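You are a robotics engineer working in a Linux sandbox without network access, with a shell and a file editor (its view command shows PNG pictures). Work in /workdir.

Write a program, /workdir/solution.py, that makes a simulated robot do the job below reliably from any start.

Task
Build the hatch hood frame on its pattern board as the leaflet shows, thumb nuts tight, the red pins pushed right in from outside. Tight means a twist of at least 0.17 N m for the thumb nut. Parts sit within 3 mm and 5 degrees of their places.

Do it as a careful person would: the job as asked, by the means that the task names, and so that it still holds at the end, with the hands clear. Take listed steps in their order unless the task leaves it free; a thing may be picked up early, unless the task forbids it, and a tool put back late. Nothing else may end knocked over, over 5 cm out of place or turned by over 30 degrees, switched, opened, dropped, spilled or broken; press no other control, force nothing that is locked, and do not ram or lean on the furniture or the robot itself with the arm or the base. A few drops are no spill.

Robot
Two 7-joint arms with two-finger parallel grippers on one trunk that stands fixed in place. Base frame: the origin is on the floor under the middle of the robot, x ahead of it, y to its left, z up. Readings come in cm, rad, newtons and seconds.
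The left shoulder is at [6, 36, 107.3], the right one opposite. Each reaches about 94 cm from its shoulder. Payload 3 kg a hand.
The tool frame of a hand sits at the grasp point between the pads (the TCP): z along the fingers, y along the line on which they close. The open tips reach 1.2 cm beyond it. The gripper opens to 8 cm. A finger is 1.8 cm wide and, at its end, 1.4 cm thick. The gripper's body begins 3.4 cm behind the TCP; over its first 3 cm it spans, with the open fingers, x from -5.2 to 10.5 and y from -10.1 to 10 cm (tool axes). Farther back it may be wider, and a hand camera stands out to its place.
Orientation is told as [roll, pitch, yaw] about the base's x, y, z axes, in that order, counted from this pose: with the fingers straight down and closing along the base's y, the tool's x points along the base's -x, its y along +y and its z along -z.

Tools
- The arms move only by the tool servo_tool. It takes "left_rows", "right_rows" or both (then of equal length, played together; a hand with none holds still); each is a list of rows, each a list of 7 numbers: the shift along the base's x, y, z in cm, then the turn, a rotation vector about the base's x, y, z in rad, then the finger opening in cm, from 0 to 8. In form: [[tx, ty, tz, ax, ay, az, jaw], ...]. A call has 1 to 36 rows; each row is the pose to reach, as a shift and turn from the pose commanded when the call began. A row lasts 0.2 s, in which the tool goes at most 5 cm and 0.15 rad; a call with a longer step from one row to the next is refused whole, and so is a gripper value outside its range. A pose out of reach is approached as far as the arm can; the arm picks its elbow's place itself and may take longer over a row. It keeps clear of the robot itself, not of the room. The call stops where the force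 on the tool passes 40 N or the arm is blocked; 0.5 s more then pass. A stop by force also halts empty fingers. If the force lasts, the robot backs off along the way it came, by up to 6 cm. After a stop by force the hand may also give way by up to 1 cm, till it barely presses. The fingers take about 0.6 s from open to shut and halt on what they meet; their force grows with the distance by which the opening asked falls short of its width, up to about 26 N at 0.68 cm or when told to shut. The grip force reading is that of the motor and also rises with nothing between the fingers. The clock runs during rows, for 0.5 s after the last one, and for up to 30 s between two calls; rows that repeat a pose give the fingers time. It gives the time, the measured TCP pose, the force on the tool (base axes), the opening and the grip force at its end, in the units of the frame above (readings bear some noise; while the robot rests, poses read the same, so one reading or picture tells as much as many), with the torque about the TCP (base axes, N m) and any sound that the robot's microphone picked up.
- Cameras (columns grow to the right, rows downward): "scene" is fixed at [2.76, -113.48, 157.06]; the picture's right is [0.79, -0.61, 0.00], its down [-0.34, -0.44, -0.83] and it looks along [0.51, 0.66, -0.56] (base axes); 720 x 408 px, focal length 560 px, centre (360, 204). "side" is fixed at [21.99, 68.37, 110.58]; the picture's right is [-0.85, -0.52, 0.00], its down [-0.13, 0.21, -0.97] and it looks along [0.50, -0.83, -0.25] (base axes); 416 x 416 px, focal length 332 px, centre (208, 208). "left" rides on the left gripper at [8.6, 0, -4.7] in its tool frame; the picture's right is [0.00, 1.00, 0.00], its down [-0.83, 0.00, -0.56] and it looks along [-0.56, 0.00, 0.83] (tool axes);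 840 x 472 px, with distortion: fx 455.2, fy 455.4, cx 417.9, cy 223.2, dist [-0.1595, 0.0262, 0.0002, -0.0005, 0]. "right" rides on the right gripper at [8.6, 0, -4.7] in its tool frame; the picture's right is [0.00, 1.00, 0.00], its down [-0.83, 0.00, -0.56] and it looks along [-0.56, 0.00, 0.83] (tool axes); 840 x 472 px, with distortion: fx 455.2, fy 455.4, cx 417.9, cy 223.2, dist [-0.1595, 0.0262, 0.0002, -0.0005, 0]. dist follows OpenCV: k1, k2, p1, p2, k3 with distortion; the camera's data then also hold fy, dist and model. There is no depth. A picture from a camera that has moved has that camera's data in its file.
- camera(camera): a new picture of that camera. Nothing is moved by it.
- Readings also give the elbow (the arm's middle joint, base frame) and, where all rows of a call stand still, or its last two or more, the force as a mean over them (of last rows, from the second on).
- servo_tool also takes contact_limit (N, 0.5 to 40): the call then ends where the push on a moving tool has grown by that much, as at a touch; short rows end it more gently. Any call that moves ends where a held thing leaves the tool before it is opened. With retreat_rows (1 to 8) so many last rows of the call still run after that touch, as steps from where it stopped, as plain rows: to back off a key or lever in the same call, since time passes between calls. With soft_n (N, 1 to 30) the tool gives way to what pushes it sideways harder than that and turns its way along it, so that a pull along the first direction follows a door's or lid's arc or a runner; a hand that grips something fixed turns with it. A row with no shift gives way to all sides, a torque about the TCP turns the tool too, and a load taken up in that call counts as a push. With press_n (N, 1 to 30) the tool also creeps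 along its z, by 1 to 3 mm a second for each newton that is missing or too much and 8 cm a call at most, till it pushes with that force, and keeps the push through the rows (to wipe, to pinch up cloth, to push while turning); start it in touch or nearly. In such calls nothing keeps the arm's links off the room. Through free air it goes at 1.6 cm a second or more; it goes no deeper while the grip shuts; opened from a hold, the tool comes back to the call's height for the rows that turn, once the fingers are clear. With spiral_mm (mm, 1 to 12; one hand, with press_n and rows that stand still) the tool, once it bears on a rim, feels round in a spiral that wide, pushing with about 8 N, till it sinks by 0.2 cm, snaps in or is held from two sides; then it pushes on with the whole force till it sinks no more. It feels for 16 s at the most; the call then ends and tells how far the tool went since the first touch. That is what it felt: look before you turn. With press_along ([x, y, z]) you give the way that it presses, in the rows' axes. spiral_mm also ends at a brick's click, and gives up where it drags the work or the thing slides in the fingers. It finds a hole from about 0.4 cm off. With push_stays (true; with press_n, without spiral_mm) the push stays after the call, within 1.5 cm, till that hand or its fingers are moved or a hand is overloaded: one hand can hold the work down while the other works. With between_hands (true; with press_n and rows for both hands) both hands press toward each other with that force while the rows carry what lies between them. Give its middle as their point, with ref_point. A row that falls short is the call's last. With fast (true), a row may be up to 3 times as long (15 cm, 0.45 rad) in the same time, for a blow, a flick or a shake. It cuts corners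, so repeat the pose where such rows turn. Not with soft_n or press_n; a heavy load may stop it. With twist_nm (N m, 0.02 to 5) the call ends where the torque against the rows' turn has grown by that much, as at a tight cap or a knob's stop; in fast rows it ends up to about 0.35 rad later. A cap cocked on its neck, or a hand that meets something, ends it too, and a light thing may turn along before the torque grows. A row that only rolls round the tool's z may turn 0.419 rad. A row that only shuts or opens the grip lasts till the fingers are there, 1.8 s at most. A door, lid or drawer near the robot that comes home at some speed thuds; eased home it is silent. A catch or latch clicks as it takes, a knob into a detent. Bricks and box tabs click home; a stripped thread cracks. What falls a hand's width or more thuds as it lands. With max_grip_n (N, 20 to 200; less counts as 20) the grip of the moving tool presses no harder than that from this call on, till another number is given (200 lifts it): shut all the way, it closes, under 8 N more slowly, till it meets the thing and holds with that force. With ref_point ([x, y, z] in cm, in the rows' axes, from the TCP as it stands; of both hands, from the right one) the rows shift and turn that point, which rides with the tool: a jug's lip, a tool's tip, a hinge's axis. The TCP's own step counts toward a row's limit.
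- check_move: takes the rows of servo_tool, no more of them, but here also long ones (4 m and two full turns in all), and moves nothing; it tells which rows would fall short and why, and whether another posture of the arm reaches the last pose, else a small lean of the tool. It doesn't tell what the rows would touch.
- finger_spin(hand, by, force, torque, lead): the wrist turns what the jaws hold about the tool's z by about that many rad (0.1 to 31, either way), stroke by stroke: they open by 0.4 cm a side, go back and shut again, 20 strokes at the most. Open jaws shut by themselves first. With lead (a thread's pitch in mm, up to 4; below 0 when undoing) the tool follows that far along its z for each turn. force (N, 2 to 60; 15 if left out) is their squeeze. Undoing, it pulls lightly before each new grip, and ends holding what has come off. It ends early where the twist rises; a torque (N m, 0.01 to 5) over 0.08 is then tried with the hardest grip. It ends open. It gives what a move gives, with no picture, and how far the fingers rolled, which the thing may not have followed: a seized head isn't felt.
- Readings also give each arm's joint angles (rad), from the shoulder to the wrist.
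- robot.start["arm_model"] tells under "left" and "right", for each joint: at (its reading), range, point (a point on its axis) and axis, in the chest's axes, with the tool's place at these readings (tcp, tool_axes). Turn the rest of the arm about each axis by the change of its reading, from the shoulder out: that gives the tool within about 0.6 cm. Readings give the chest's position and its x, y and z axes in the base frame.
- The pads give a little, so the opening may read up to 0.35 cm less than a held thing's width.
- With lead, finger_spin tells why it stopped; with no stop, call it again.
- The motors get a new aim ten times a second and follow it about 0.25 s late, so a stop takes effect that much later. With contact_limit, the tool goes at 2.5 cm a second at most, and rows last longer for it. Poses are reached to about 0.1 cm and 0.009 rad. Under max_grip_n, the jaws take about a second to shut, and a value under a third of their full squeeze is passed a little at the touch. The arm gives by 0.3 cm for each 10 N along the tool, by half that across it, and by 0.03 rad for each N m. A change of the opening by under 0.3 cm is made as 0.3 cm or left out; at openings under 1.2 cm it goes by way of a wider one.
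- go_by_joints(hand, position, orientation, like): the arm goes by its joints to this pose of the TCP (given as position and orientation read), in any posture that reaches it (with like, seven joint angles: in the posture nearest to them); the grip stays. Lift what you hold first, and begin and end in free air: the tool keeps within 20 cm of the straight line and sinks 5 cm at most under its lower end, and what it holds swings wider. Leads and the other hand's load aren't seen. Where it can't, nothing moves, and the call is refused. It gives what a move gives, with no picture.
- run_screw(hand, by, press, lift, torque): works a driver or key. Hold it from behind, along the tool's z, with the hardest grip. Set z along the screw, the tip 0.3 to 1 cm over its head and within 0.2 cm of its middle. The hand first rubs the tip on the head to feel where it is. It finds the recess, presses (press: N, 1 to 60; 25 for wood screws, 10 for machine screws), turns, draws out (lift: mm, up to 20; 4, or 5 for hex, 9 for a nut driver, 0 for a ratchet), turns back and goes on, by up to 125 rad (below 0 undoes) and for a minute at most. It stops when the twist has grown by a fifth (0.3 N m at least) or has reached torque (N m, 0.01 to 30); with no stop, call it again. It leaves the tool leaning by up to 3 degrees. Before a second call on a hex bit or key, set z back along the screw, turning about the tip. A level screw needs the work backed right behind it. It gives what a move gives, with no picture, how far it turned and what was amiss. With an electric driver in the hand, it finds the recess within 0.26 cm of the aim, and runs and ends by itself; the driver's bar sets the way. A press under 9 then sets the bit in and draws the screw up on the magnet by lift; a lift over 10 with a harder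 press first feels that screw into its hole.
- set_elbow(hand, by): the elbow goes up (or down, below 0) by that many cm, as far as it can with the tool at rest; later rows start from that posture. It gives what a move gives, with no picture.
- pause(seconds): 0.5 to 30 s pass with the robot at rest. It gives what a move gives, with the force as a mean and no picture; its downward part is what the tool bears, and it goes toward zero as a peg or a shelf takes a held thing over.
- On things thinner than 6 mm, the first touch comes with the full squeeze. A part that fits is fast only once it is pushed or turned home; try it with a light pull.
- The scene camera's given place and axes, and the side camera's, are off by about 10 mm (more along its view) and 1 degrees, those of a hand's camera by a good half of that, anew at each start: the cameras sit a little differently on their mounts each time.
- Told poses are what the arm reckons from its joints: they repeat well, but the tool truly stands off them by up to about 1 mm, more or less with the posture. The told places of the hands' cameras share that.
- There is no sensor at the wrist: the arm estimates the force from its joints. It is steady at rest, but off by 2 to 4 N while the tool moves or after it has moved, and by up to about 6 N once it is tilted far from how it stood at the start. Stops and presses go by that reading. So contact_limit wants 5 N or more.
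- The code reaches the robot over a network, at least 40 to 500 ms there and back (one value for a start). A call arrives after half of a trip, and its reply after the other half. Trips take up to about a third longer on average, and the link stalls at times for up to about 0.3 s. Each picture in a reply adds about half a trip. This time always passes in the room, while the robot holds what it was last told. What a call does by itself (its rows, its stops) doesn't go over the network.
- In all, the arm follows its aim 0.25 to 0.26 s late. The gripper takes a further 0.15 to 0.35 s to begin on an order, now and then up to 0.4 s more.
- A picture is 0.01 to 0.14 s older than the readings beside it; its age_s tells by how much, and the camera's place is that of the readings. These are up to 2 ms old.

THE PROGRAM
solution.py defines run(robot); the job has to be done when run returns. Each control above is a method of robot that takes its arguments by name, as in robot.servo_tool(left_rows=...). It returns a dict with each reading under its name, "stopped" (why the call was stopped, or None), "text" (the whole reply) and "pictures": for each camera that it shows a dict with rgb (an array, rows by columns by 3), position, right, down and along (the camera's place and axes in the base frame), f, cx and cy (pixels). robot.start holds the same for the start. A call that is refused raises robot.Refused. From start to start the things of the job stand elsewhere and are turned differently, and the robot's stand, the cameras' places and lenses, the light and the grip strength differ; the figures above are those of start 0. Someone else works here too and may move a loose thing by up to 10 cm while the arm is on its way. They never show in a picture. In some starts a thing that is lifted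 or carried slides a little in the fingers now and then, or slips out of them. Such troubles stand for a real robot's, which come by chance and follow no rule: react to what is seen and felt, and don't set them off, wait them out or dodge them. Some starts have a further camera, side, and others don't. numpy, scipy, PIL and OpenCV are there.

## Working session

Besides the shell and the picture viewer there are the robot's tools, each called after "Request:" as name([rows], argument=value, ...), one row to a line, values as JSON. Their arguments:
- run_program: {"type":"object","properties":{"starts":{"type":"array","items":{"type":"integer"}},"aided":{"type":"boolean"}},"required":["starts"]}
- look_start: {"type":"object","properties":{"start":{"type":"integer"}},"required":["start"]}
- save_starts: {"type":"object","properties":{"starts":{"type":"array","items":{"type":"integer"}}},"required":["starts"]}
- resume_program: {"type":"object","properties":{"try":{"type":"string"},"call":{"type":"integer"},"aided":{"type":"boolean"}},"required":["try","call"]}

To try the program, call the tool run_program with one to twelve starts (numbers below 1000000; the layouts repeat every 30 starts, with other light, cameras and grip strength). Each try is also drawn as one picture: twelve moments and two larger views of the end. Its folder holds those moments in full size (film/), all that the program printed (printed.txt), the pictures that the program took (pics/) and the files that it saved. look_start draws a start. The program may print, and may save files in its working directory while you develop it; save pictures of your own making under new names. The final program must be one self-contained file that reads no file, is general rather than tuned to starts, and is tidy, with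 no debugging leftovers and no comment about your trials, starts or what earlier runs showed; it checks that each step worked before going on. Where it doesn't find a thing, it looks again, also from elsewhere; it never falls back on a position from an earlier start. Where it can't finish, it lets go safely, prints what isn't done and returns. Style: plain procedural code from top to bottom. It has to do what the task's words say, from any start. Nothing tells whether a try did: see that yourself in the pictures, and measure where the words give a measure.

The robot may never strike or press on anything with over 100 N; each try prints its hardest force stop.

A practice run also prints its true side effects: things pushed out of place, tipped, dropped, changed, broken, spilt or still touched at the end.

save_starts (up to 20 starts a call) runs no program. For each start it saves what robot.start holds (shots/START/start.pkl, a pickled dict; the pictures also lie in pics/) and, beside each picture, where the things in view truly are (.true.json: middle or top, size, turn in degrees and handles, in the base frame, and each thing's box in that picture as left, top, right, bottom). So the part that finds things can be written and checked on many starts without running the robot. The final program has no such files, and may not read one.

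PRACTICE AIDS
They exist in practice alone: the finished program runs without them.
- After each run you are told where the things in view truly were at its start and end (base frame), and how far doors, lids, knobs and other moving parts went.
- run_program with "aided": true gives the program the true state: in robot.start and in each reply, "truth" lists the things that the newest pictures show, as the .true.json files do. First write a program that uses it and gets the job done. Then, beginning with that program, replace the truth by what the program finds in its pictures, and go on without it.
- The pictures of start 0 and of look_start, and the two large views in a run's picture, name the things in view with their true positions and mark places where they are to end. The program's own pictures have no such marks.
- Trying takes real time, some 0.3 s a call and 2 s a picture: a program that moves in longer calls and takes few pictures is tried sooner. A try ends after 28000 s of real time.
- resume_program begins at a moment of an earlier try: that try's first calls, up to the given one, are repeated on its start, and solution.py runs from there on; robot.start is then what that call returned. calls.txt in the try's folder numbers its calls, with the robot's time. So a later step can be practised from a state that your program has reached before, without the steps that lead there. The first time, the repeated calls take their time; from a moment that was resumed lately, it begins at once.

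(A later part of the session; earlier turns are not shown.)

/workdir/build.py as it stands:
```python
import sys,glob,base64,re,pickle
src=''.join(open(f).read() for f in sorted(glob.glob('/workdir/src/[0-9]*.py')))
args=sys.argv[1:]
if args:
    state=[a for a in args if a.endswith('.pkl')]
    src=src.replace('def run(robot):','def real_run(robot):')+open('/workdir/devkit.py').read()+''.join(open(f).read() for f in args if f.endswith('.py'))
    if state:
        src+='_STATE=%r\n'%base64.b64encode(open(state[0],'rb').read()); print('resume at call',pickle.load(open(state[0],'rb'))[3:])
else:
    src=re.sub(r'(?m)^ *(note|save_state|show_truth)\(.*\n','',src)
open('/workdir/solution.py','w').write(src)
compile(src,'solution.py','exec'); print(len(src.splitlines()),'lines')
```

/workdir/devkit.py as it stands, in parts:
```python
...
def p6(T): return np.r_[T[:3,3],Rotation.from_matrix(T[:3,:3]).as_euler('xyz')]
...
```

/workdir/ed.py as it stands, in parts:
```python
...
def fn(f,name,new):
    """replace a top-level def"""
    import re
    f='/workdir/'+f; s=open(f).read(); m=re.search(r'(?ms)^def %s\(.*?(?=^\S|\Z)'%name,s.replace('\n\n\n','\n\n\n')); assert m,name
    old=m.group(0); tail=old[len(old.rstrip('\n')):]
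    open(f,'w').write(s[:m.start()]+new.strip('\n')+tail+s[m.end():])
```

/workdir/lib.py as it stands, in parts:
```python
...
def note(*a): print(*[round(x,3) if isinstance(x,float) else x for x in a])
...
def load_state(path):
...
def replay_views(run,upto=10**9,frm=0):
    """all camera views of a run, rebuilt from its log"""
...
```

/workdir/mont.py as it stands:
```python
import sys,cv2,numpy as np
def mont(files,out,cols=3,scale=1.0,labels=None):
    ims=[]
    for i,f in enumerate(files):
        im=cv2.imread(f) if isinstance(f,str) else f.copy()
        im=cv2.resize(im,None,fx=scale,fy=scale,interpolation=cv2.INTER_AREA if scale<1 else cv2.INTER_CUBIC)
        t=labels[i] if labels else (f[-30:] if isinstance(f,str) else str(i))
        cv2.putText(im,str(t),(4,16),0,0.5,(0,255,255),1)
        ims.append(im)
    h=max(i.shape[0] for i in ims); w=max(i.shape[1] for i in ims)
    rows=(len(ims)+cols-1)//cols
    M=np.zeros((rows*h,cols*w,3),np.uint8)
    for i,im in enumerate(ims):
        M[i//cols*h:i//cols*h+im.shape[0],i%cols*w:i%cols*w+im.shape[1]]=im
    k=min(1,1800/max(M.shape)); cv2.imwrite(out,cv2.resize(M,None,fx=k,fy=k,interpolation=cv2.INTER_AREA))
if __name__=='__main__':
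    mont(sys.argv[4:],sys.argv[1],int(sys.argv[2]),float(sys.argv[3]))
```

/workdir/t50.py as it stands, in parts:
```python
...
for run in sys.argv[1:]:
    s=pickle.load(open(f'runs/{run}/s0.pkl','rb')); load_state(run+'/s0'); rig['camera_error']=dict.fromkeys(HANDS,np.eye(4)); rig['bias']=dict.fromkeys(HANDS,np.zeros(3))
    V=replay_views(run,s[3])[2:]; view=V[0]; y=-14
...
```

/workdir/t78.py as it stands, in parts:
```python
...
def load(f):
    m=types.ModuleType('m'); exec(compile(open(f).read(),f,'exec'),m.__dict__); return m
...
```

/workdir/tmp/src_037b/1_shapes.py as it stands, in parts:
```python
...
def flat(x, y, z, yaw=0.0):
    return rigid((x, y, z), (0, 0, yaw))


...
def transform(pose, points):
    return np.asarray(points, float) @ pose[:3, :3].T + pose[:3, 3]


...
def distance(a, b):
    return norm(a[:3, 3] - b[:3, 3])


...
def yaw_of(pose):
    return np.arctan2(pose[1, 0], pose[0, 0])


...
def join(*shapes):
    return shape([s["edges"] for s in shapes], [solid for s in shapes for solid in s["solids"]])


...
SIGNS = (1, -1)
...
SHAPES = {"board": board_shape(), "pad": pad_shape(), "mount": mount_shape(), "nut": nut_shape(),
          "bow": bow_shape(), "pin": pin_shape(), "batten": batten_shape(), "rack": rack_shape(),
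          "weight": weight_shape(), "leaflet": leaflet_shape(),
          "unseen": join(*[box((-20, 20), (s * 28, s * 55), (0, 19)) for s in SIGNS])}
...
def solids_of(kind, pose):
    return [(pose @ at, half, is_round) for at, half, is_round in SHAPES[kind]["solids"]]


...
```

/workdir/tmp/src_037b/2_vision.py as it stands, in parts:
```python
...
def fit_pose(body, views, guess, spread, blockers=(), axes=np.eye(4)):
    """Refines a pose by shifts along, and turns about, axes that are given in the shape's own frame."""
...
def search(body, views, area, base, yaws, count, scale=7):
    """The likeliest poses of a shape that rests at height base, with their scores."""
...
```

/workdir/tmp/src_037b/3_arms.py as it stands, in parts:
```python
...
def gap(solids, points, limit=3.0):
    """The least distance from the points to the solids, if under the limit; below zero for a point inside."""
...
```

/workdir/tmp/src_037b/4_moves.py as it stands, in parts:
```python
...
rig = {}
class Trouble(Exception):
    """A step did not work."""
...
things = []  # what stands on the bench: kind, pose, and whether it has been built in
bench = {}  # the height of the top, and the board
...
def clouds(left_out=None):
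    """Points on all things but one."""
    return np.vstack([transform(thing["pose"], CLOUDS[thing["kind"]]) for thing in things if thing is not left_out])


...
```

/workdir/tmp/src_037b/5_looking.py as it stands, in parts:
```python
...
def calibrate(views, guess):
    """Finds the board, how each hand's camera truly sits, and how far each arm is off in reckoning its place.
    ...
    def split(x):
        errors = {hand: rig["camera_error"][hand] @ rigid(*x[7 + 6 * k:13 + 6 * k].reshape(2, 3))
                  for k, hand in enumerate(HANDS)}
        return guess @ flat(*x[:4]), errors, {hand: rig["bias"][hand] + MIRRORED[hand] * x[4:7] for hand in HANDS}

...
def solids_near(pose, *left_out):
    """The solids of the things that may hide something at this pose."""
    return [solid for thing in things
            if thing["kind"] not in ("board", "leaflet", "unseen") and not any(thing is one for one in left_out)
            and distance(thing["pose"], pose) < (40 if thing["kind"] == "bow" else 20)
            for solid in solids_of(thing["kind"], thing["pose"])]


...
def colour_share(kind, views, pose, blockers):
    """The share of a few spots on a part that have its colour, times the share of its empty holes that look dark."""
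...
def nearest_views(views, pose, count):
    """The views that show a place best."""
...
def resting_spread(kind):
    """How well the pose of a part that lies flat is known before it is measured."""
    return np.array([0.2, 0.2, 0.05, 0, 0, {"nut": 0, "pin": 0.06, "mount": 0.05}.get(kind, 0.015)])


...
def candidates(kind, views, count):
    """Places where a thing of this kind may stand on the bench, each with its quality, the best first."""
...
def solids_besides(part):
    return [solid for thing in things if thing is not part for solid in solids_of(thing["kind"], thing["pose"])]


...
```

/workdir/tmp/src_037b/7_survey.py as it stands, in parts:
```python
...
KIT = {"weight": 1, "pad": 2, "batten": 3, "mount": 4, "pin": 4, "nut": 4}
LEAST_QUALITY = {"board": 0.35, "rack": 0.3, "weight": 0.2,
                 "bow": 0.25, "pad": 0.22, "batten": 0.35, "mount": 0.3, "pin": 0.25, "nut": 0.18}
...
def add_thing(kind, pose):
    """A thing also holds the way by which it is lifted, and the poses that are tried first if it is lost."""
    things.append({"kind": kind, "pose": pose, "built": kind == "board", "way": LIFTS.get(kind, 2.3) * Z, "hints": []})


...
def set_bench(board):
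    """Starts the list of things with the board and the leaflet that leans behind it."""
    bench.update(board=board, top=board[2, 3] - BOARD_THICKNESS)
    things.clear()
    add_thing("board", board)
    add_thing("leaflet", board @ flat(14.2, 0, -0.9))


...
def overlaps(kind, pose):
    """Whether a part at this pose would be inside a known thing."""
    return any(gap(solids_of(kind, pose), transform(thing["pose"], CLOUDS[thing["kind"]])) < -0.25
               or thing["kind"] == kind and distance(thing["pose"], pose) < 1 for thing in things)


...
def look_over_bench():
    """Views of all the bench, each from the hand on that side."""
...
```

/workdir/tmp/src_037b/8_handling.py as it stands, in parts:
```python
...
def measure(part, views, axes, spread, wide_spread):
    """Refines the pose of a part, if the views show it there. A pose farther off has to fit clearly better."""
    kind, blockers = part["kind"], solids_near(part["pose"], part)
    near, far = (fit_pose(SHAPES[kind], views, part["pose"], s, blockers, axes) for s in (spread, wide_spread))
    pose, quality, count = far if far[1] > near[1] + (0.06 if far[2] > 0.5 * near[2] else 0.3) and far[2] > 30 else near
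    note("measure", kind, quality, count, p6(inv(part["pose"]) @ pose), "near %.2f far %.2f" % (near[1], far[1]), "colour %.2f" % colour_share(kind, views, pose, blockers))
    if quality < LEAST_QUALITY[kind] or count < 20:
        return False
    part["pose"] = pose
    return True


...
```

```bash
cd /workdir && python - <<'EOF'
import pickle,glob,re
import numpy as np
for r in ['034_start41','034_start43','034_start44']:
    L=pickle.load(open(f'runs/{r}/log.pkl','rb'))
    ends=[int(l.split()[0]) for l in open(f'runs/{r}/notes.txt') if 'built pin' in l]
    for e in ends:
        out=[]
        for i in range(e-7,e+1):
            name,kw,rep=L[i]
            h=[k[:-5] for k in kw if k.endswith('_rows')] or [kw.get('camera')]; h=h[0]
            P=rep.get(h+'_position') or last; last=P
            pins=[t for t in rep.get('truth') or [] if 'pin' in t['name'] and np.linalg.norm(np.subtract(t['centre'],P))<9]
            t=min(pins,key=lambda t:np.linalg.norm(np.subtract(t['centre'],P))) if pins else None
            out.append('%s%s y%.2f F%.0f g%.1f pin %s'%(name[:3],kw.get('contact_limit',''),P[1],(rep.get(h+'_wrist_force') or [0,0,0])[1],rep.get(h+'_finger_gap',0),(t['centre'][1],t['tilt']) if t else None))
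        print(r[-2:],' | '.join(out[1:]))
EOF
```

```text
41 ser10 y4.89 F2 g1.4 pin (3.0, 89) | ser30 y4.87 F20 g1.4 pin (3.0, 90) | ser y4.88 F2 g1.4 pin (3.0, 90) | cam y4.88 F0 g0.0 pin (3.0, 90) | ser y4.77 F-1 g2.7 pin (3.0, 93) | ser y7.30 F-2 g2.7 pin (3.0, 93) | cam y7.30 F0 g0.0 pin (3.0, 93)
41 ser10 y-27.17 F-3 g1.4 pin (-25.1, 90) | ser30 y-27.16 F-14 g1.4 pin (-25.1, 90) | ser y-27.16 F-3 g1.4 pin (-25.1, 90) | cam y-27.16 F0 g0.0 pin (-25.1, 90) | ser y-27.04 F-1 g2.7 pin (-25.1, 94) | ser y-28.78 F0 g2.7 pin (-25.1, 94) | cam y-28.78 F0 g0.0 pin (-25.1, 94)
41 ser y4.92 F-2 g1.4 pin (3.1, 90) | ser30 y4.81 F19 g1.4 pin (3.1, 88) | ser y4.82 F-2 g1.4 pin (3.1, 89) | cam y4.82 F0 g0.0 pin (3.1, 89) | ser y4.87 F-1 g2.7 pin (3.2, 93) | ser y6.64 F-0 g2.7 pin (3.2, 93) | cam y6.64 F0 g0.0 pin (3.2, 93)
41 ser10 y-27.04 F-6 g1.4 pin (-25.0, 90) | ser30 y-27.01 F-22 g1.4 pin (-25.0, 90) | ser y-27.02 F-4 g1.4 pin (-25.0, 90) | cam y-27.02 F0 g0.0 pin (-25.0, 90) | ser y-26.88 F-1 g2.7 pin (-25.1, 93) | ser y-28.63 F-1 g2.7 pin (-25.1, 93) | cam y-28.63 F0 g0.0 pin (-25.1, 93)
43 ser y4.97 F3 g1.4 pin (3.0, 90) | ser30 y4.90 F20 g1.4 pin (2.9, 90) | ser y4.90 F3 g1.4 pin (2.9, 90) | cam y4.90 F0 g0.0 pin (2.9, 90) | ser y4.93 F3 g2.7 pin (3.0, 93) | ser y7.48 F4 g2.7 pin (3.0, 93) | cam y7.48 F0 g0.0 pin (3.0, 93)
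43 ser y-26.94 F2 g1.4 pin (-25.1, 90) | ser30 y-26.87 F-14 g1.4 pin (-25.1, 90) | ser y-26.95 F0 g1.4 pin (-25.1, 91) | cam y-26.95 F0 g0.0 pin (-25.2, 91) | ser y-27.00 F0 g2.7 pin (-25.2, 94) | ser y-28.71 F2 g2.7 pin (-25.2, 94) | cam y-28.71 F0 g0.0 pin (-25.2, 94)
43 ser10 y4.92 F7 g1.4 pin (3.0, 90) | ser30 y4.91 F25 g1.4 pin (3.0, 90) | ser y4.93 F4 g1.4 pin (3.0, 91) | cam y4.93 F0 g0.0 pin (3.0, 91) | ser y4.82 F2 g2.7 pin (3.0, 93) | ser y6.56 F2 g2.7 pin (3.0, 93) | cam y6.56 F0 g0.0 pin (3.0, 93)
43 ser y-26.95 F-1 g1.4 pin (-25.1, 91) | ser30 y-26.93 F-18 g1.4 pin (-25.1, 90) | ser y-26.95 F-1 g1.4 pin (-25.1, 91) | cam y-26.95 F0 g0.0 pin (-25.1, 91) | ser y-27.00 F-1 g2.7 pin (-25.1, 93) | ser y-28.88 F1 g2.7 pin (-25.1, 93) | cam y-28.88 F0 g0.0 pin (-25.1, 93)
44 ser y5.04 F1 g1.4 pin (3.0, 90) | ser30 y5.03 F20 g1.4 pin (3.0, 90) | ser y5.06 F1 g1.4 pin (3.0, 90) | cam y5.06 F0 g0.0 pin (3.0, 90) | ser y5.06 F1 g2.7 pin (3.0, 93) | ser y7.68 F0 g2.7 pin (3.0, 93) | cam y7.68 F0 g0.0 pin (3.0, 93)
44 ser y-26.89 F0 g1.4 pin (-25.1, 90) | ser30 y-26.82 F-14 g1.4 pin (-25.1, 90) | ser y-26.83 F-1 g1.4 pin (-25.1, 90) | cam y-26.83 F0 g0.0 pin (-25.1, 90) | ser y-26.84 F-1 g2.7 pin (-25.1, 94) | ser y-28.67 F2 g2.7 pin (-25.1, 94) | cam y-28.67 F0 g0.0 pin (-25.1, 94)
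44 ser10 y5.07 F6 g1.4 pin (3.1, 90) | ser30 y5.12 F25 g1.4 pin (3.1, 89) | ser y5.11 F7 g1.4 pin (3.1, 90) | cam y5.11 F0 g0.0 pin (3.1, 90) | ser y5.04 F4 g2.7 pin (3.1, 93) | ser y6.75 F3 g2.7 pin (3.1, 93) | cam y6.75 F0 g0.0 pin (3.1, 93)
44 ser y-26.88 F-2 g1.4 pin (-25.1, 90) | ser30 y-26.73 F-21 g1.4 pin (-24.9, 90) | ser y-26.75 F-2 g1.4 pin (-24.9, 90) | cam y-26.75 F0 g0.0 pin (-25.0, 90) | ser y-26.76 F-2 g2.7 pin (-25.0, 93) | ser y-28.62 F-1 g2.7 pin (-25.0, 93) | cam y-28.62 F0 g0.0 pin (-25.0, 93)
```

```bash
cd /workdir && cat exp/chaos2.py; python - <<'EOF'
import re,glob
import numpy as np
# twist margins per nut, and last-check misfits
for r in sorted(glob.glob('runs/037_start*')):
    out=[];cur=None
    for l in open(r+'/notes.txt'):
        if ' strokes ' in l: cur=[]
        m=re.search(r' stroke \[(.*?)\] \[(.*?)\]',l)
        if m: cur.append((eval('['+m[1]+']'),eval('['+m[2]+']')))
        if 'built nut' in l:
            free=np.median([t for g,tw in cur[:-3] for t in tw] or [0]); out.append('%d:%.2f'%(len(cur),max(t for g,tw in cur[-3:] for t in tw)-free))
    forks=[l.split()[7] for l in open(r+'/notes.txt') if ' fork ' in l]
    tries=sum('not seated' in l for l in open(r+'/notes.txt'))
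    print(r[-2:],out,'forks',forks,'not seated',tries)
EOF
```

```text
# practice only: drops held parts at a random moment of their carry, and sometimes forces the last-resort moves
_play=play; _follow=follow_route; _CH={'armed':False,'due':0,'rng':None,'force':None}
def follow_route(hand,goal):
    held=rig['held'][hand]
    _CH['armed']=bool(held) and _CH['due']>0 and held['grip']['use'] not in('right','pluck') and distance(tool(hand),goal)>6 and held['kind']==_CH['kind']
    try: _follow(hand,goal)
    finally: _CH['armed']=False
def play(hand,poses,**options):
    if not _CH['armed']: return _play(hand,poses,**options)
    _CH['armed']=False; held=rig['held'][hand]; w=float(reading(hand,'finger_gap'))
    ok=[i for i,p in enumerate(poses) if i>2 and p[0,3]>57+0.4*max(0,p[2,3]-82)]
    if not ok: return _play(hand,poses,**options)
    _CH['due']-=1; k=int(_CH['rng'].choice(ok))
    if k>30: _play(hand,poses[:k-30]); poses=poses[k-30:]; k=30
    start=tool(hand)
    rows=[[*(p[:3,3]-start[:3,3]),*turn_between(start,p),0.0 if i<k-3 else min(8,w+0.5)] for i,p in enumerate(poses[:k+1])]
    command('servo_tool',**{hand+'_rows':np.round(rows,4).tolist()}); rig['pose'][hand]=read_pose(hand)
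    command('pause',seconds=1); set_fingers(hand,0.0); note('CHAOS drop',held['kind'],k,reading(hand,'position'))
    u=_CH['rng'].random(); _CH['force']=plan_pushing if u<0.25 else plan_plucking if u<0.4 else None
    return True
_next_move=next_move
def next_move(loose,handled,goals):
    f,_CH['force']=_CH['force'],None
    if rig['readings']['time_s']>4300 or _time.process_time()>2200: raise RuntimeError('out of practice time')
    return (f and handled and best_move(f(handled))) or _next_move(loose,handled,goals)
_build=build
def build(kind,sx,sy):
    if _CH['rng'] is None:
        _CH['rng']=np.random.default_rng(int(abs(bench['board'][0,3])*1e6)%100000); _CH['group']=_CH['rng'].integers(2)
        note('CHAOS group',_CH['group'])
    plan_={'nut':0.8,'mount':0.3,'batten':0.25} if _CH['group'] else {'pin':1.2,'mount':0.3,'batten':0.35}
    if kind=='nut' and not _CH['group']: return
    _CH['due']=int(plan_.get(kind,0)+_CH['rng'].random()); _CH['kind']=kind
    _build(kind,sx,sy)
def dev_run(robot):
    real_run(robot)
51 ['21:0.42', '10:0.57', '10:0.38', '10:0.48'] forks ['0.008', '0.02', '0.021', '-0.056', '-0.012'] not seated 3
52 ['21:0.48', '10:0.33', '10:0.32', '10:0.40'] forks ['0.018', '-0.071', '-0.015', '0.004', '0.017'] not seated 2
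53 ['21:0.54', '10:0.23', '10:0.25', '10:0.21'] forks ['-0.025', '0.045', '0.01', '-0.017'] not seated 2
54 ['21:0.27', '11:0.18', '10:0.47', '10:0.37'] forks ['-0.03', '0.008', '-0.028', '0.036'] not seated 0
55 ['21:0.44', '12:0.31', '11:0.48', '10:0.38'] forks ['-0.023', '0.025', '-0.0', '-0.029', '-0.022'] not seated 1
56 ['22:0.40', '10:0.22', '10:0.35', '10:0.34'] forks ['0.008', '0.033', '0.031', '0.01', '0.046'] not seated 3
57 ['21:0.34', '11:0.28', '10:0.37', '10:0.30'] forks ['-0.031', '-0.037', '0.033', '-0.023'] not seated 0
58 ['21:0.52', '10:0.37', '10:0.27', '10:0.54'] forks ['0.0', '-0.003', '0.027', '0.052'] not seated 0
59 ['22:0.56', '11:0.23', '10:0.32', '10:0.35'] forks ['0.07', '-0.042', '0.045', '-0.07', '-0.077', '0.007'] not seated 0
60 ['20:0.32', '10:0.42', '10:0.42', '10:0.30'] forks ['0.016', '0.007', '0.073', '-0.046'] not seated 0
61 ['21:0.42', '10:0.37', '10:0.42', '10:0.49'] forks ['0.012', '0.014', '-0.019', '-0.076', '-0.076', '0.03'] not seated 2
62 ['22:0.32', '10:0.41', '11:0.32', '10:0.43'] forks ['0.008', '-0.102', '-0.013', '0.026', '0.008'] not seated 1
```

```bash
cd /workdir && python - <<'EOF'
from ed import *
fn('src/7_survey.py','measure_bench','''
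def measure_bench(views):
    """Starts the list of things anew with the board and the rack, and adds views if these don't show them well."""
    for attempt in range(2):
        if attempt:
            views += look_over_bench()
        board, board_quality = calibrate(views, bench["board"])
        note("calibrate", board_quality, p6(board), rig["bias"]["right"])
        set_bench(board)
        rack_quality, rack = candidates("rack", views, 3)[0]
        note("rack", rack_quality, p6(rack))
        if board_quality > LEAST_QUALITY["board"] and rack_quality > LEAST_QUALITY["rack"]:
            add_thing("rack", rack)
            for s in SIGNS:
                add_thing("bow", rack @ flat(0, s * 3.6, 0.8, pi / 2))
            return
        add_thing("unseen", board)
    raise Trouble("the board or the rack with the bows could not be measured")
''')
import glob,collections,re
import numpy as np
Q=collections.defaultdict(list)
for r in sorted(glob.glob('runs/03[047]_start*')):
    for l in open(r+'/notes.txt'):
        w=l.split()
        if len(w)>4 and w[3] in('calibrate','rack'): Q[w[3]].append(float(w[4]))
        if len(w)>5 and w[3]=='measure': Q['m '+w[4]].append(float(w[5]))
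        if len(w)>5 and w[3]=='anchor': Q['anchor'].append(float(w[5]))
        if len(w)>5 and w[3]=='found': Q['found '+w[4]].append(float(w[5]))
for k,v in Q.items(): print(k,len(v),np.round(np.sort(v)[:8],2),np.round(np.percentile(v,[5,50]),2))
EOF
grep -h ' cpu ' runs/037_start*/notes.txt | cut -c1-200 | head -12
```

```text
calibrate 60 [0.59 0.62 0.64 0.66 0.68 0.68 0.68 0.7 ] [0.66 0.74]
rack 60 [0.35 0.37 0.4  0.41 0.41 0.41 0.42 0.42] [0.41 0.46]
m pad 566 [0.41 0.41 0.42 0.42 0.43 0.44 0.44 0.44] [0.49 0.64]
anchor 3958 [0. 0. 0. 0. 0. 0. 0. 0.] [0.5  0.64]
m mount 1065 [0.01 0.07 0.08 0.12 0.13 0.14 0.14 0.14] [0.49 0.63]
found mount 31 [0.23 0.25 0.25 0.27 0.3  0.32 0.34 0.48] [0.25 0.6 ]
m nut 738 [0.04 0.04 0.07 0.12 0.25 0.26 0.27 0.27] [0.37 0.52]
found nut 26 [0.06 0.12 0.27 0.28 0.3  0.33 0.33 0.34] [0.16 0.39]
m bow 744 [0. 0. 0. 0. 0. 0. 0. 0.] [0.43 0.55]
found bow 32 [0.43 0.44 0.45 0.45 0.46 0.46 0.47 0.48] [0.44 0.49]
m pin 897 [0.   0.01 0.02 0.32 0.34 0.36 0.36 0.37] [0.47 0.58]
found pin 14 [0.41 0.44 0.46 0.5  0.51 0.51 0.51 0.52] [0.43 0.52]
m batten 585 [0.11 0.11 0.12 0.12 0.12 0.12 0.13 0.13] [0.63 0.73]
found batten 17 [0.38 0.59 0.64 0.75 0.82 0.82 0.82 0.84] [0.55 0.86]
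found pad 6 [0.62 0.66 0.7  0.7  0.71 0.73] [0.63 0.7 ]
 910   1898 p182 cpu {'OPENBLAS_NUM_THREADS': '1', 'OMP_NUM_THREADS': '1'} 2 249.632 MB 193
 926   2002 p183 cpu {'OPENBLAS_NUM_THREADS': '1', 'OMP_NUM_THREADS': '1'} 2 264.496 MB 188
 948   2144 p184 cpu {'OPENBLAS_NUM_THREADS': '1', 'OMP_NUM_THREADS': '1'} 2 307.287 MB 196
 881   2051 p171 cpu {'OPENBLAS_NUM_THREADS': '1', 'OMP_NUM_THREADS': '1'} 2 274.4 MB 193
 934   2022 p176 cpu {'OPENBLAS_NUM_THREADS': '1', 'OMP_NUM_THREADS': '1'} 2 249.466 MB 192
 943   2362 p189 cpu {'OPENBLAS_NUM_THREADS': '1', 'OMP_NUM_THREADS': '1'} 2 285.718 MB 220
 904   1957 p177 cpu {'OPENBLAS_NUM_THREADS': '1', 'OMP_NUM_THREADS': '1'} 2 260.257 MB 194
 851   1788 p158 cpu {'OPENBLAS_NUM_THREADS': '1', 'OMP_NUM_THREADS': '1'} 2 237.803 MB 191
 928   2098 p178 cpu {'OPENBLAS_NUM_THREADS': '1', 'OMP_NUM_THREADS': '1'} 2 284.983 MB 196
 883   1931 p173 cpu {'OPENBLAS_NUM_THREADS': '1', 'OMP_NUM_THREADS': '1'} 2 300.638 MB 189
 885   1910 p174 cpu {'OPENBLAS_NUM_THREADS': '1', 'OMP_NUM_THREADS': '1'} 2 271.415 MB 185
 932   1946 p177 cpu {'OPENBLAS_NUM_THREADS': '1', 'OMP_NUM_THREADS': '1'} 2 244.024 MB 187
```

```bash
cd /workdir && export OMP_NUM_THREADS=1 OPENBLAS_NUM_THREADS=1 && sed -n 60,80p lib.py; grep -H ' rack ' runs/03[47]_start*/notes.txt | awk '{print $1,$6}' | sort -k2 -n | head -6; cat > t79.py <<'EOF'
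from lib import *
import lib,sys,time
lib.note=lambda *a:None
for run in sys.argv[1:]:
    load_state(run+'/s0'); n=pickle.load(open(f'runs/{run}/s0.pkl','rb'))[3]
    rig['pose']=dict(rig['pose']); V=replay_views(run,n)[2:]
    keep=list(things); set_bench(bench['board'])
    print(run,len(V),'rack',[round(q,2) for q,_ in candidates('rack',V,3)])
    things[:]=[t for t in keep if t['kind'] in('board','leaflet','rack','bow')]
    out=[]
    for kind,number in KIT.items():
        qs=[]
        for q,pose in candidates(kind,V,3*number+2):
            if not overlaps(kind,pose):
                qs.append(round(float(q),2))
                if sum(t['kind']==kind for t in things)<number and q>LEAST_QUALITY[kind]: add_thing(kind,pose)
        out.append(f'{kind} {qs[:number]}|{qs[number:number+1]}')
    print('   ',' '.join(out),flush=True)
EOF
timeout 550 python t79.py $(cd runs; ls -d 037_start*)
```

```text
            n+=1
            if i<frm: continue
            h=kw['camera']; rig['pose']={k:read_pose(k) for k in HANDS}
            v=view_from(h,{**r['pictures'][h],'rgb':np.array(Image.open(files[n-1]).convert('RGB'))}); v['pic']=n; v['call']=i; v['toolpose']=read_pose(h); v['truth']=r.get('truth'); V.append(v)
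    return V
runs/034_start45/notes.txt: 0.367
runs/034_start47/notes.txt: 0.4
runs/034_start45/notes.txt: 0.41
runs/037_start52/notes.txt: 0.411
runs/037_start61/notes.txt: 0.416
runs/034_start42/notes.txt: 0.417
037_start51 23 rack [0.51, 0.28, 0.21]
    weight [0.64]|[] pad [0.74, 0.7]|[] batten [0.91, 0.79, 0.77]|[] mount [0.64, 0.62, 0.61, 0.59]|[0.27] pin [0.5, 0.47, 0.46, 0.45]|[0.33] nut [0.69, 0.65, 0.65, 0.61]|[0.17]
037_start52 23 rack [0.45, 0.27, 0.23]
    weight [0.63]|[] pad [0.79, 0.64]|[] batten [0.87, 0.86, 0.81]|[] mount [0.69, 0.67, 0.67, 0.57]|[0.32] pin [0.51, 0.5, 0.48, 0.46]|[] nut [0.72, 0.67, 0.55, 0.32]|[0.03]
037_start53 23 rack [0.47, 0.23, 0.21]
    weight [0.44]|[] pad [0.79, 0.75]|[] batten [0.86, 0.7, 0.63]|[] mount [0.66, 0.57, 0.57, 0.39]|[0.29] pin [0.47, 0.45, 0.44, 0.37]|[] nut [0.64, 0.6, 0.57, 0.35]|[0.04]
037_start54 23 rack [0.52, 0.31, 0.24]
    weight [0.5]|[] pad [0.78, 0.76]|[] batten [0.88, 0.77, 0.77]|[] mount [0.65, 0.62, 0.61, 0.52]|[0.36] pin [0.55, 0.53, 0.5, 0.44]|[] nut [0.68, 0.67, 0.55, 0.53]|[]
037_start55 23 rack [0.49, 0.29, 0.2]
    weight [0.63]|[] pad [0.78, 0.73]|[] batten [0.83, 0.78, 0.74]|[] mount [0.61, 0.56, 0.56, 0.56]|[0.25] pin [0.49, 0.45, 0.45, 0.43]|[] nut [0.68, 0.64, 0.63, 0.37]|[0.03]
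037_start56 23 rack [0.46, 0.25, 0.18]
    weight [0.47]|[] pad [0.8, 0.58]|[] batten [0.88, 0.83, 0.78]|[] mount [0.72, 0.64, 0.63, 0.53]|[0.24] pin [0.49, 0.46, 0.45, 0.36]|[] nut [0.61, 0.48, 0.48, 0.38]|[0.05]
037_start57 23 rack [0.48, 0.27, 0.2]
    weight [0.45]|[] pad [0.77, 0.74]|[] batten [0.89, 0.88, 0.86]|[] mount [0.68, 0.58, 0.49, 0.4]|[0.31] pin [0.58, 0.54, 0.52, 0.51]|[0.31] nut [0.64, 0.64, 0.64, 0.53]|[0.08]
037_start58 23 rack [0.48, 0.29, 0.2]
    weight [0.45]|[] pad [0.71, 0.68]|[] batten [0.88, 0.84, 0.8]|[] mount [0.61, 0.59, 0.58, 0.52]|[0.26] pin [0.5, 0.49, 0.49, 0.42]|[] nut [0.53, 0.48, 0.45, 0.37]|[0.09]
037_start59 23 rack [0.48, 0.29, 0.2]
    weight [0.62]|[] pad [0.77, 0.71]|[] batten [0.88, 0.83, 0.82]|[] mount [0.7, 0.66, 0.66, 0.63]|[0.32] pin [0.54, 0.53, 0.52, 0.42]|[] nut [0.64, 0.63, 0.56, 0.38]|[0.1]
037_start60 23 rack [0.49, 0.27, 0.18]
    weight [0.49]|[] pad [0.7, 0.6]|[] batten [0.87, 0.83, 0.53]|[] mount [0.64, 0.43, 0.43, 0.4]|[0.26] pin [0.49, 0.49, 0.45, 0.36]|[] nut [0.68, 0.66, 0.61, 0.57]|[0.07]
037_start61 23 rack [0.46, 0.23, 0.18]
    weight [0.54]|[] pad [0.79, 0.77]|[] batten [0.85, 0.84, 0.8]|[] mount [0.65, 0.64, 0.63, 0.61]|[0.31] pin [0.57, 0.51, 0.49, 0.48]|[] nut [0.66, 0.61, 0.61, 0.56]|[0.05]
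037_start62 23 rack [0.45, 0.25, 0.17]
    weight [0.44]|[] pad [0.7, 0.62]|[] batten [0.84, 0.81, 0.77]|[] mount [0.72, 0.67, 0.66, 0.65]|[0.37] pin [0.54, 0.53, 0.52, 0.42]|[] nut [0.63, 0.63, 0.62, 0.6]|[0.09]
```

```bash
cd /workdir && export OMP_NUM_THREADS=1 OPENBLAS_NUM_THREADS=1 && cat > t80.py <<'EOF'
from lib import *
import lib,sys,time
lib.note=lambda *a:None
for run in sys.argv[1:]:
    load_state(run+'/s0'); n=pickle.load(open(f'runs/{run}/s0.pkl','rb'))[3]
    rig['pose']=dict(rig['pose']); V=replay_views(run,n)[2:]
    keep=list(things)
    things[:]=[t for t in keep if t['kind'] in('board','leaflet','rack','bow','weight','pad','batten')]
    print(run)
    for kind in ['mount']:
        k=0
        for q,pose in candidates(kind,V,14):
            if not overlaps(kind,pose) and k<6:
                best=nearest_views(V,pose,4); bl=solids_near(pose)
                print('   %.2f'%q,transform(pose,(2.7,0,0))[:2].round(1),round(np.degrees(yaw_of(pose))-90),'colour %.2f'%colour_share(kind,best,pose,bl),[round(fit_pose(SHAPES[kind],[v],pose,resting_spread(kind)/4,bl)[1],2) for v in best],[round(distance(v['eye'],pose)) for v in best])
                k+=1
                if k<=4: add_thing(kind,pose)
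EOF
timeout 550 python t80.py 037_start53 037_start57 037_start60 037_start62 037_start54
```

```text
037_start53
   0.66 [ 63.  -55.1] -222 colour 1.00 [0.69, 0.63, 0.0, 0.0] [26, 32, 20, 24]
   0.57 [ 76.3 -47. ] -84 colour 1.00 [0.58, 0.58, 0.6, 0.58] [22, 25, 31, 50]
   0.57 [ 74.1 -53.2] -95 colour 1.00 [0.61, 0.57, 0.55, 0.0] [21, 28, 30, 22]
   0.39 [ 90.2 -51. ] -235 colour 0.75 [0.55, 0.57, 0.59, 0.34] [26, 33, 58, 65]
   0.29 [ 71.1 -52.9] 85 colour 0.00 [0.42, 0.43, 0.16, 0.0] [21, 29, 31, 22]
   0.25 [ 73.4 -47.3] -264 colour 0.00 [0.2, 0.38, 0.19, 0.37] [23, 26, 33, 50]
037_start57
   0.68 [ 73.1 -53. ] -3 colour 1.00 [0.71, 0.68, 0.67, 0.82] [23, 31, 32, 38]
   0.58 [ 62.5 -55.8] 2 colour 1.00 [0.68, 0.63, 0.39, 0.0] [27, 35, 66, 22]
   0.49 [ 61.9 -48.3] -94 colour 0.78 [0.67, 0.7, 0.72, 0.41] [25, 28, 50, 56]
   0.40 [ 88.3 -52.8] -269 colour 0.71 [0.6, 0.52, 0.63, 0.39] [27, 33, 60, 69]
   0.31 [ 59.  -48.1] 86 colour 0.00 [0.23, 0.24, 0.44, 0.61] [26, 29, 50, 51]
   0.27 [ 72.9 -56. ] -183 colour 0.00 [0.29, 0.28, 0.32, 0.72] [22, 29, 32, 55]
037_start60
   0.64 [ 71.4 -59.9] -266 colour 1.00 [0.75, 0.65, 0.67, 0.56] [25, 31, 32, 33]
   0.43 [ 91.1 -58.1] -77 colour 0.75 [0.61, 0.63, 0.77, 0.42] [32, 34, 35, 64]
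   0.43 [ 57.6 -55.2] -210 colour 0.71 [0.63, 0.73, 0.56, 0.0] [25, 29, 50, 23]
   0.40 [ 67.8 -53.4] -71 colour 0.71 [0.6, 0.74, 0.43, 0.57] [27, 32, 52, 22]
   0.26 [ 74.3 -59.7] -86 colour 0.00 [0.27, 0.33, 0.41, 0.2] [24, 31, 32, 32]
   0.24 [ 59.1 -52.6] -30 colour 0.00 [0.25, 0.24, 0.23, 0.0] [25, 30, 52, 24]
037_start62
   0.72 [ 57.7 -53.5] -70 colour 1.00 [0.71, 0.74, 0.0, 0.0] [24, 31, 24, 31]
   0.67 [ 69.2 -51.8] -125 colour 1.00 [0.64, 0.76, 0.69, 0.0] [28, 32, 21, 23]
   0.66 [ 83.5 -51.4] -172 colour 1.00 [0.7, 0.66, 0.65, 0.63] [22, 27, 29, 55]
   0.65 [ 93.6 -48.2] -4 colour 1.00 [0.69, 0.65, 0.62, 0.0] [28, 35, 60, 34]
   0.37 [ 54.9 -54.5] -250 colour 0.00 [0.39, 0.38, 0.0, 0.0] [24, 31, 23, 29]
   0.33 [ 66.9 -50.1] 55 colour 0.00 [0.69, 0.22, 0.77, 0.0] [29, 29, 21, 23]
037_start54
   0.65 [ 86.8 -54.8] -86 colour 1.00 [0.7, 0.63, 0.65, 0.0] [23, 27, 32, 35]
   0.62 [ 73.3 -48.3] -88 colour 1.00 [0.69, 0.62, 0.61, 0.67] [21, 26, 29, 50]
   0.61 [ 64.  -53.4] 4 colour 1.00 [0.75, 0.63, 0.0, 0.49] [26, 33, 21, 65]
   0.52 [ 57.8 -51.5] -187 colour 0.89 [0.65, 0.68, 0.6, 0.54] [23, 27, 53, 57]
   0.36 [ 70.4 -48.4] -268 colour 0.00 [0.65, 0.57, 0.24, 0.31] [21, 26, 30, 50]
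   0.22 [ 58.1 -48.6] -7 colour 0.00 [0.26, 0.21, 0.22, 0.19] [23, 28, 55, 60]
```

```bash
cd /workdir && export OMP_NUM_THREADS=1 OPENBLAS_NUM_THREADS=1 && sed -i 's/CLOUDS\[thing\["kind"\]\])) < -0.25$/CLOUDS[thing["kind"]])) < -0.2/' src/7_survey.py && grep -n -A4 'def overlaps' src/7_survey.py && cat > t81.py <<'EOF'
from lib import *
import lib,sys,time
lib.note=lambda *a:None
for run in sys.argv[1:]:
    load_state(run+'/s0'); n=pickle.load(open(f'runs/{run}/s0.pkl','rb'))[3]
    rig['pose']=dict(rig['pose']); V=replay_views(run,n)[2:]
    keep=list(things)
    things[:]=[t for t in keep if t['kind'] in('board','leaflet','rack','bow')]
    out=[]
    for kind,number in KIT.items():
        qs=[]
        for q,pose in candidates(kind,V,3*number+2):
            if not overlaps(kind,pose):
                qs.append((round(float(q),2),pose))
                if sum(t['kind']==kind for t in things)<number and q>LEAST_QUALITY[kind]: add_thing(kind,pose)
        out.append(f'{kind} {qs[min(number,len(qs))-1][0]}'+(f'|{qs[number][0]}' if len(qs)>number else '')+(f' at {p6(qs[number][1])[[0,1,5]].round(1)}' if len(qs)>number and qs[number][0]>0.6*LEAST_QUALITY[kind] else ''))
    same=len(things)==len(keep) and all(min(distance(t['pose'],k['pose']) for k in keep if k['kind']==t['kind'])<0.3 for t in things)
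    print(run,same,' '.join(out),flush=True)
EOF
timeout 570 python t81.py $(cd runs; ls -d 037_start* 034_start*)
```

```text
71:def overlaps(kind, pose):
72-    """Whether a part at this pose would be inside a known thing."""
73-    return any(gap(solids_of(kind, pose), transform(thing["pose"], CLOUDS[thing["kind"]])) < -0.2
74-               or thing["kind"] == kind and distance(thing["pose"], pose) < 1 for thing in things)
75-
034_start39 True weight 0.56 pad 0.72 batten 0.76 mount 0.53|0.08 pin 0.43 nut 0.34
034_start40 True weight 0.39 pad 0.69 batten 0.83 mount 0.45 pin 0.45|0.35 at [ 56.4 -45.5  -2.1] nut 0.34|0.05
034_start41 True weight 0.47 pad 0.7 batten 0.8 mount 0.63 pin 0.47 nut 0.38
034_start42 True weight 0.36 pad 0.69 batten 0.5 mount 0.44 pin 0.45 nut 0.31|0.04
034_start43 True weight 0.52 pad 0.7 batten 0.82 mount 0.53|0.06 pin 0.5 nut 0.55|0.08
034_start44 True weight 0.39 pad 0.66 batten 0.65 mount 0.6 pin 0.46 nut 0.5|0.02
034_start45 True weight 0.51 pad 0.7 batten 0.78 mount 0.41 pin 0.43 nut 0.61|0.0
034_start46 True weight 0.5 pad 0.7 batten 0.59 mount 0.43 pin 0.47|0.36 at [ 55.  -39.3  -1.5] nut 0.52|0.02
034_start47 True weight 0.33 pad 0.77 batten 0.56 mount 0.31 pin 0.38 nut 0.46|0.08
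034_start48 True weight 0.48 pad 0.71 batten 0.78 mount 0.61|0.05 pin 0.44 nut 0.29|0.02
034_start49 True weight 0.56 pad 0.72 batten 0.79 mount 0.57|0.14 pin 0.41|0.3 at [ 55.7 -34.5  -1.9] nut 0.37
034_start50 True weight 0.65 pad 0.63 batten 0.64 mount 0.61 pin 0.46|0.31 at [ 55.4 -34.   -2. ] nut 0.32|0.07
037_start51 True weight 0.64 pad 0.7 batten 0.77 mount 0.59 pin 0.45|0.33 at [ 57.7 -43.6  -1.6] nut 0.61|0.17 at [100.   35.9   0. ]
037_start52 True weight 0.63 pad 0.64 batten 0.81 mount 0.57 pin 0.46 nut 0.32|0.03
037_start53 True weight 0.44 pad 0.75 batten 0.63 mount 0.39 pin 0.37 nut 0.35|0.04
037_start54 True weight 0.5 pad 0.76 batten 0.77 mount 0.52 pin 0.44 nut 0.53
```

```bash
cd /workdir && export OMP_NUM_THREADS=1 OPENBLAS_NUM_THREADS=1 && python - <<'EOF'
from ed import *
fn('src/7_survey.py','overlaps','''
def overlaps(kind, pose):
    """Whether a part at this pose would reach into a known thing, or enclose a piece of it."""
    centres = [at[:3, 3] for at, _, _ in solids_besides(None)]
    return gap(solids_of(kind, pose), np.vstack([clouds(), centres])) < -0.2
''')
EOF
timeout 575 python t81.py $(cd runs; ls -d 034_start4[0679] 034_start50 037_start5[1356789] 037_start6*)
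```

```text
034_start40 True weight 0.39 pad 0.69 batten 0.83 mount 0.45 pin 0.45 nut 0.34|0.05
034_start46 True weight 0.5 pad 0.7 batten 0.59 mount 0.43 pin 0.47 nut 0.52|0.02
034_start47 True weight 0.33 pad 0.77 batten 0.56 mount 0.31 pin 0.38 nut 0.46|0.08
034_start49 True weight 0.56 pad 0.72 batten 0.79 mount 0.57 pin 0.41 nut 0.37
034_start50 True weight 0.65 pad 0.63 batten 0.64 mount 0.61 pin 0.46 nut 0.32|0.07
037_start51 True weight 0.64 pad 0.7 batten 0.77 mount 0.59 pin 0.45 nut 0.61|0.17 at [100.   35.9   0. ]
037_start53 True weight 0.44 pad 0.75 batten 0.63 mount 0.39 pin 0.37 nut 0.35|0.04
037_start55 True weight 0.63 pad 0.73 batten 0.74 mount 0.56 pin 0.43 nut 0.37
037_start56 True weight 0.47 pad 0.58 batten 0.78 mount 0.53 pin 0.36 nut 0.38|0.05
037_start57 True weight 0.45 pad 0.74 batten 0.86 mount 0.4 pin 0.51 nut 0.53|0.08
037_start58 True weight 0.45 pad 0.68 batten 0.8 mount 0.52 pin 0.42 nut 0.37
037_start59 True weight 0.62 pad 0.71 batten 0.82 mount 0.63 pin 0.42 nut 0.38
037_start60 True weight 0.49 pad 0.6 batten 0.53 mount 0.4 pin 0.36 nut 0.57|0.05
```

```bash
cd /workdir && cp -r src tmp/src_038 && python build.py && python lint.py | grep -v 'undefined top' && cp solution.py tmp/final_038.py && python build.py exp/chaos2.py
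```

```text
2323 lines
unused top ['run']
unused local search_tilted {'score'}
long 0 lines 2323
2455 lines
```

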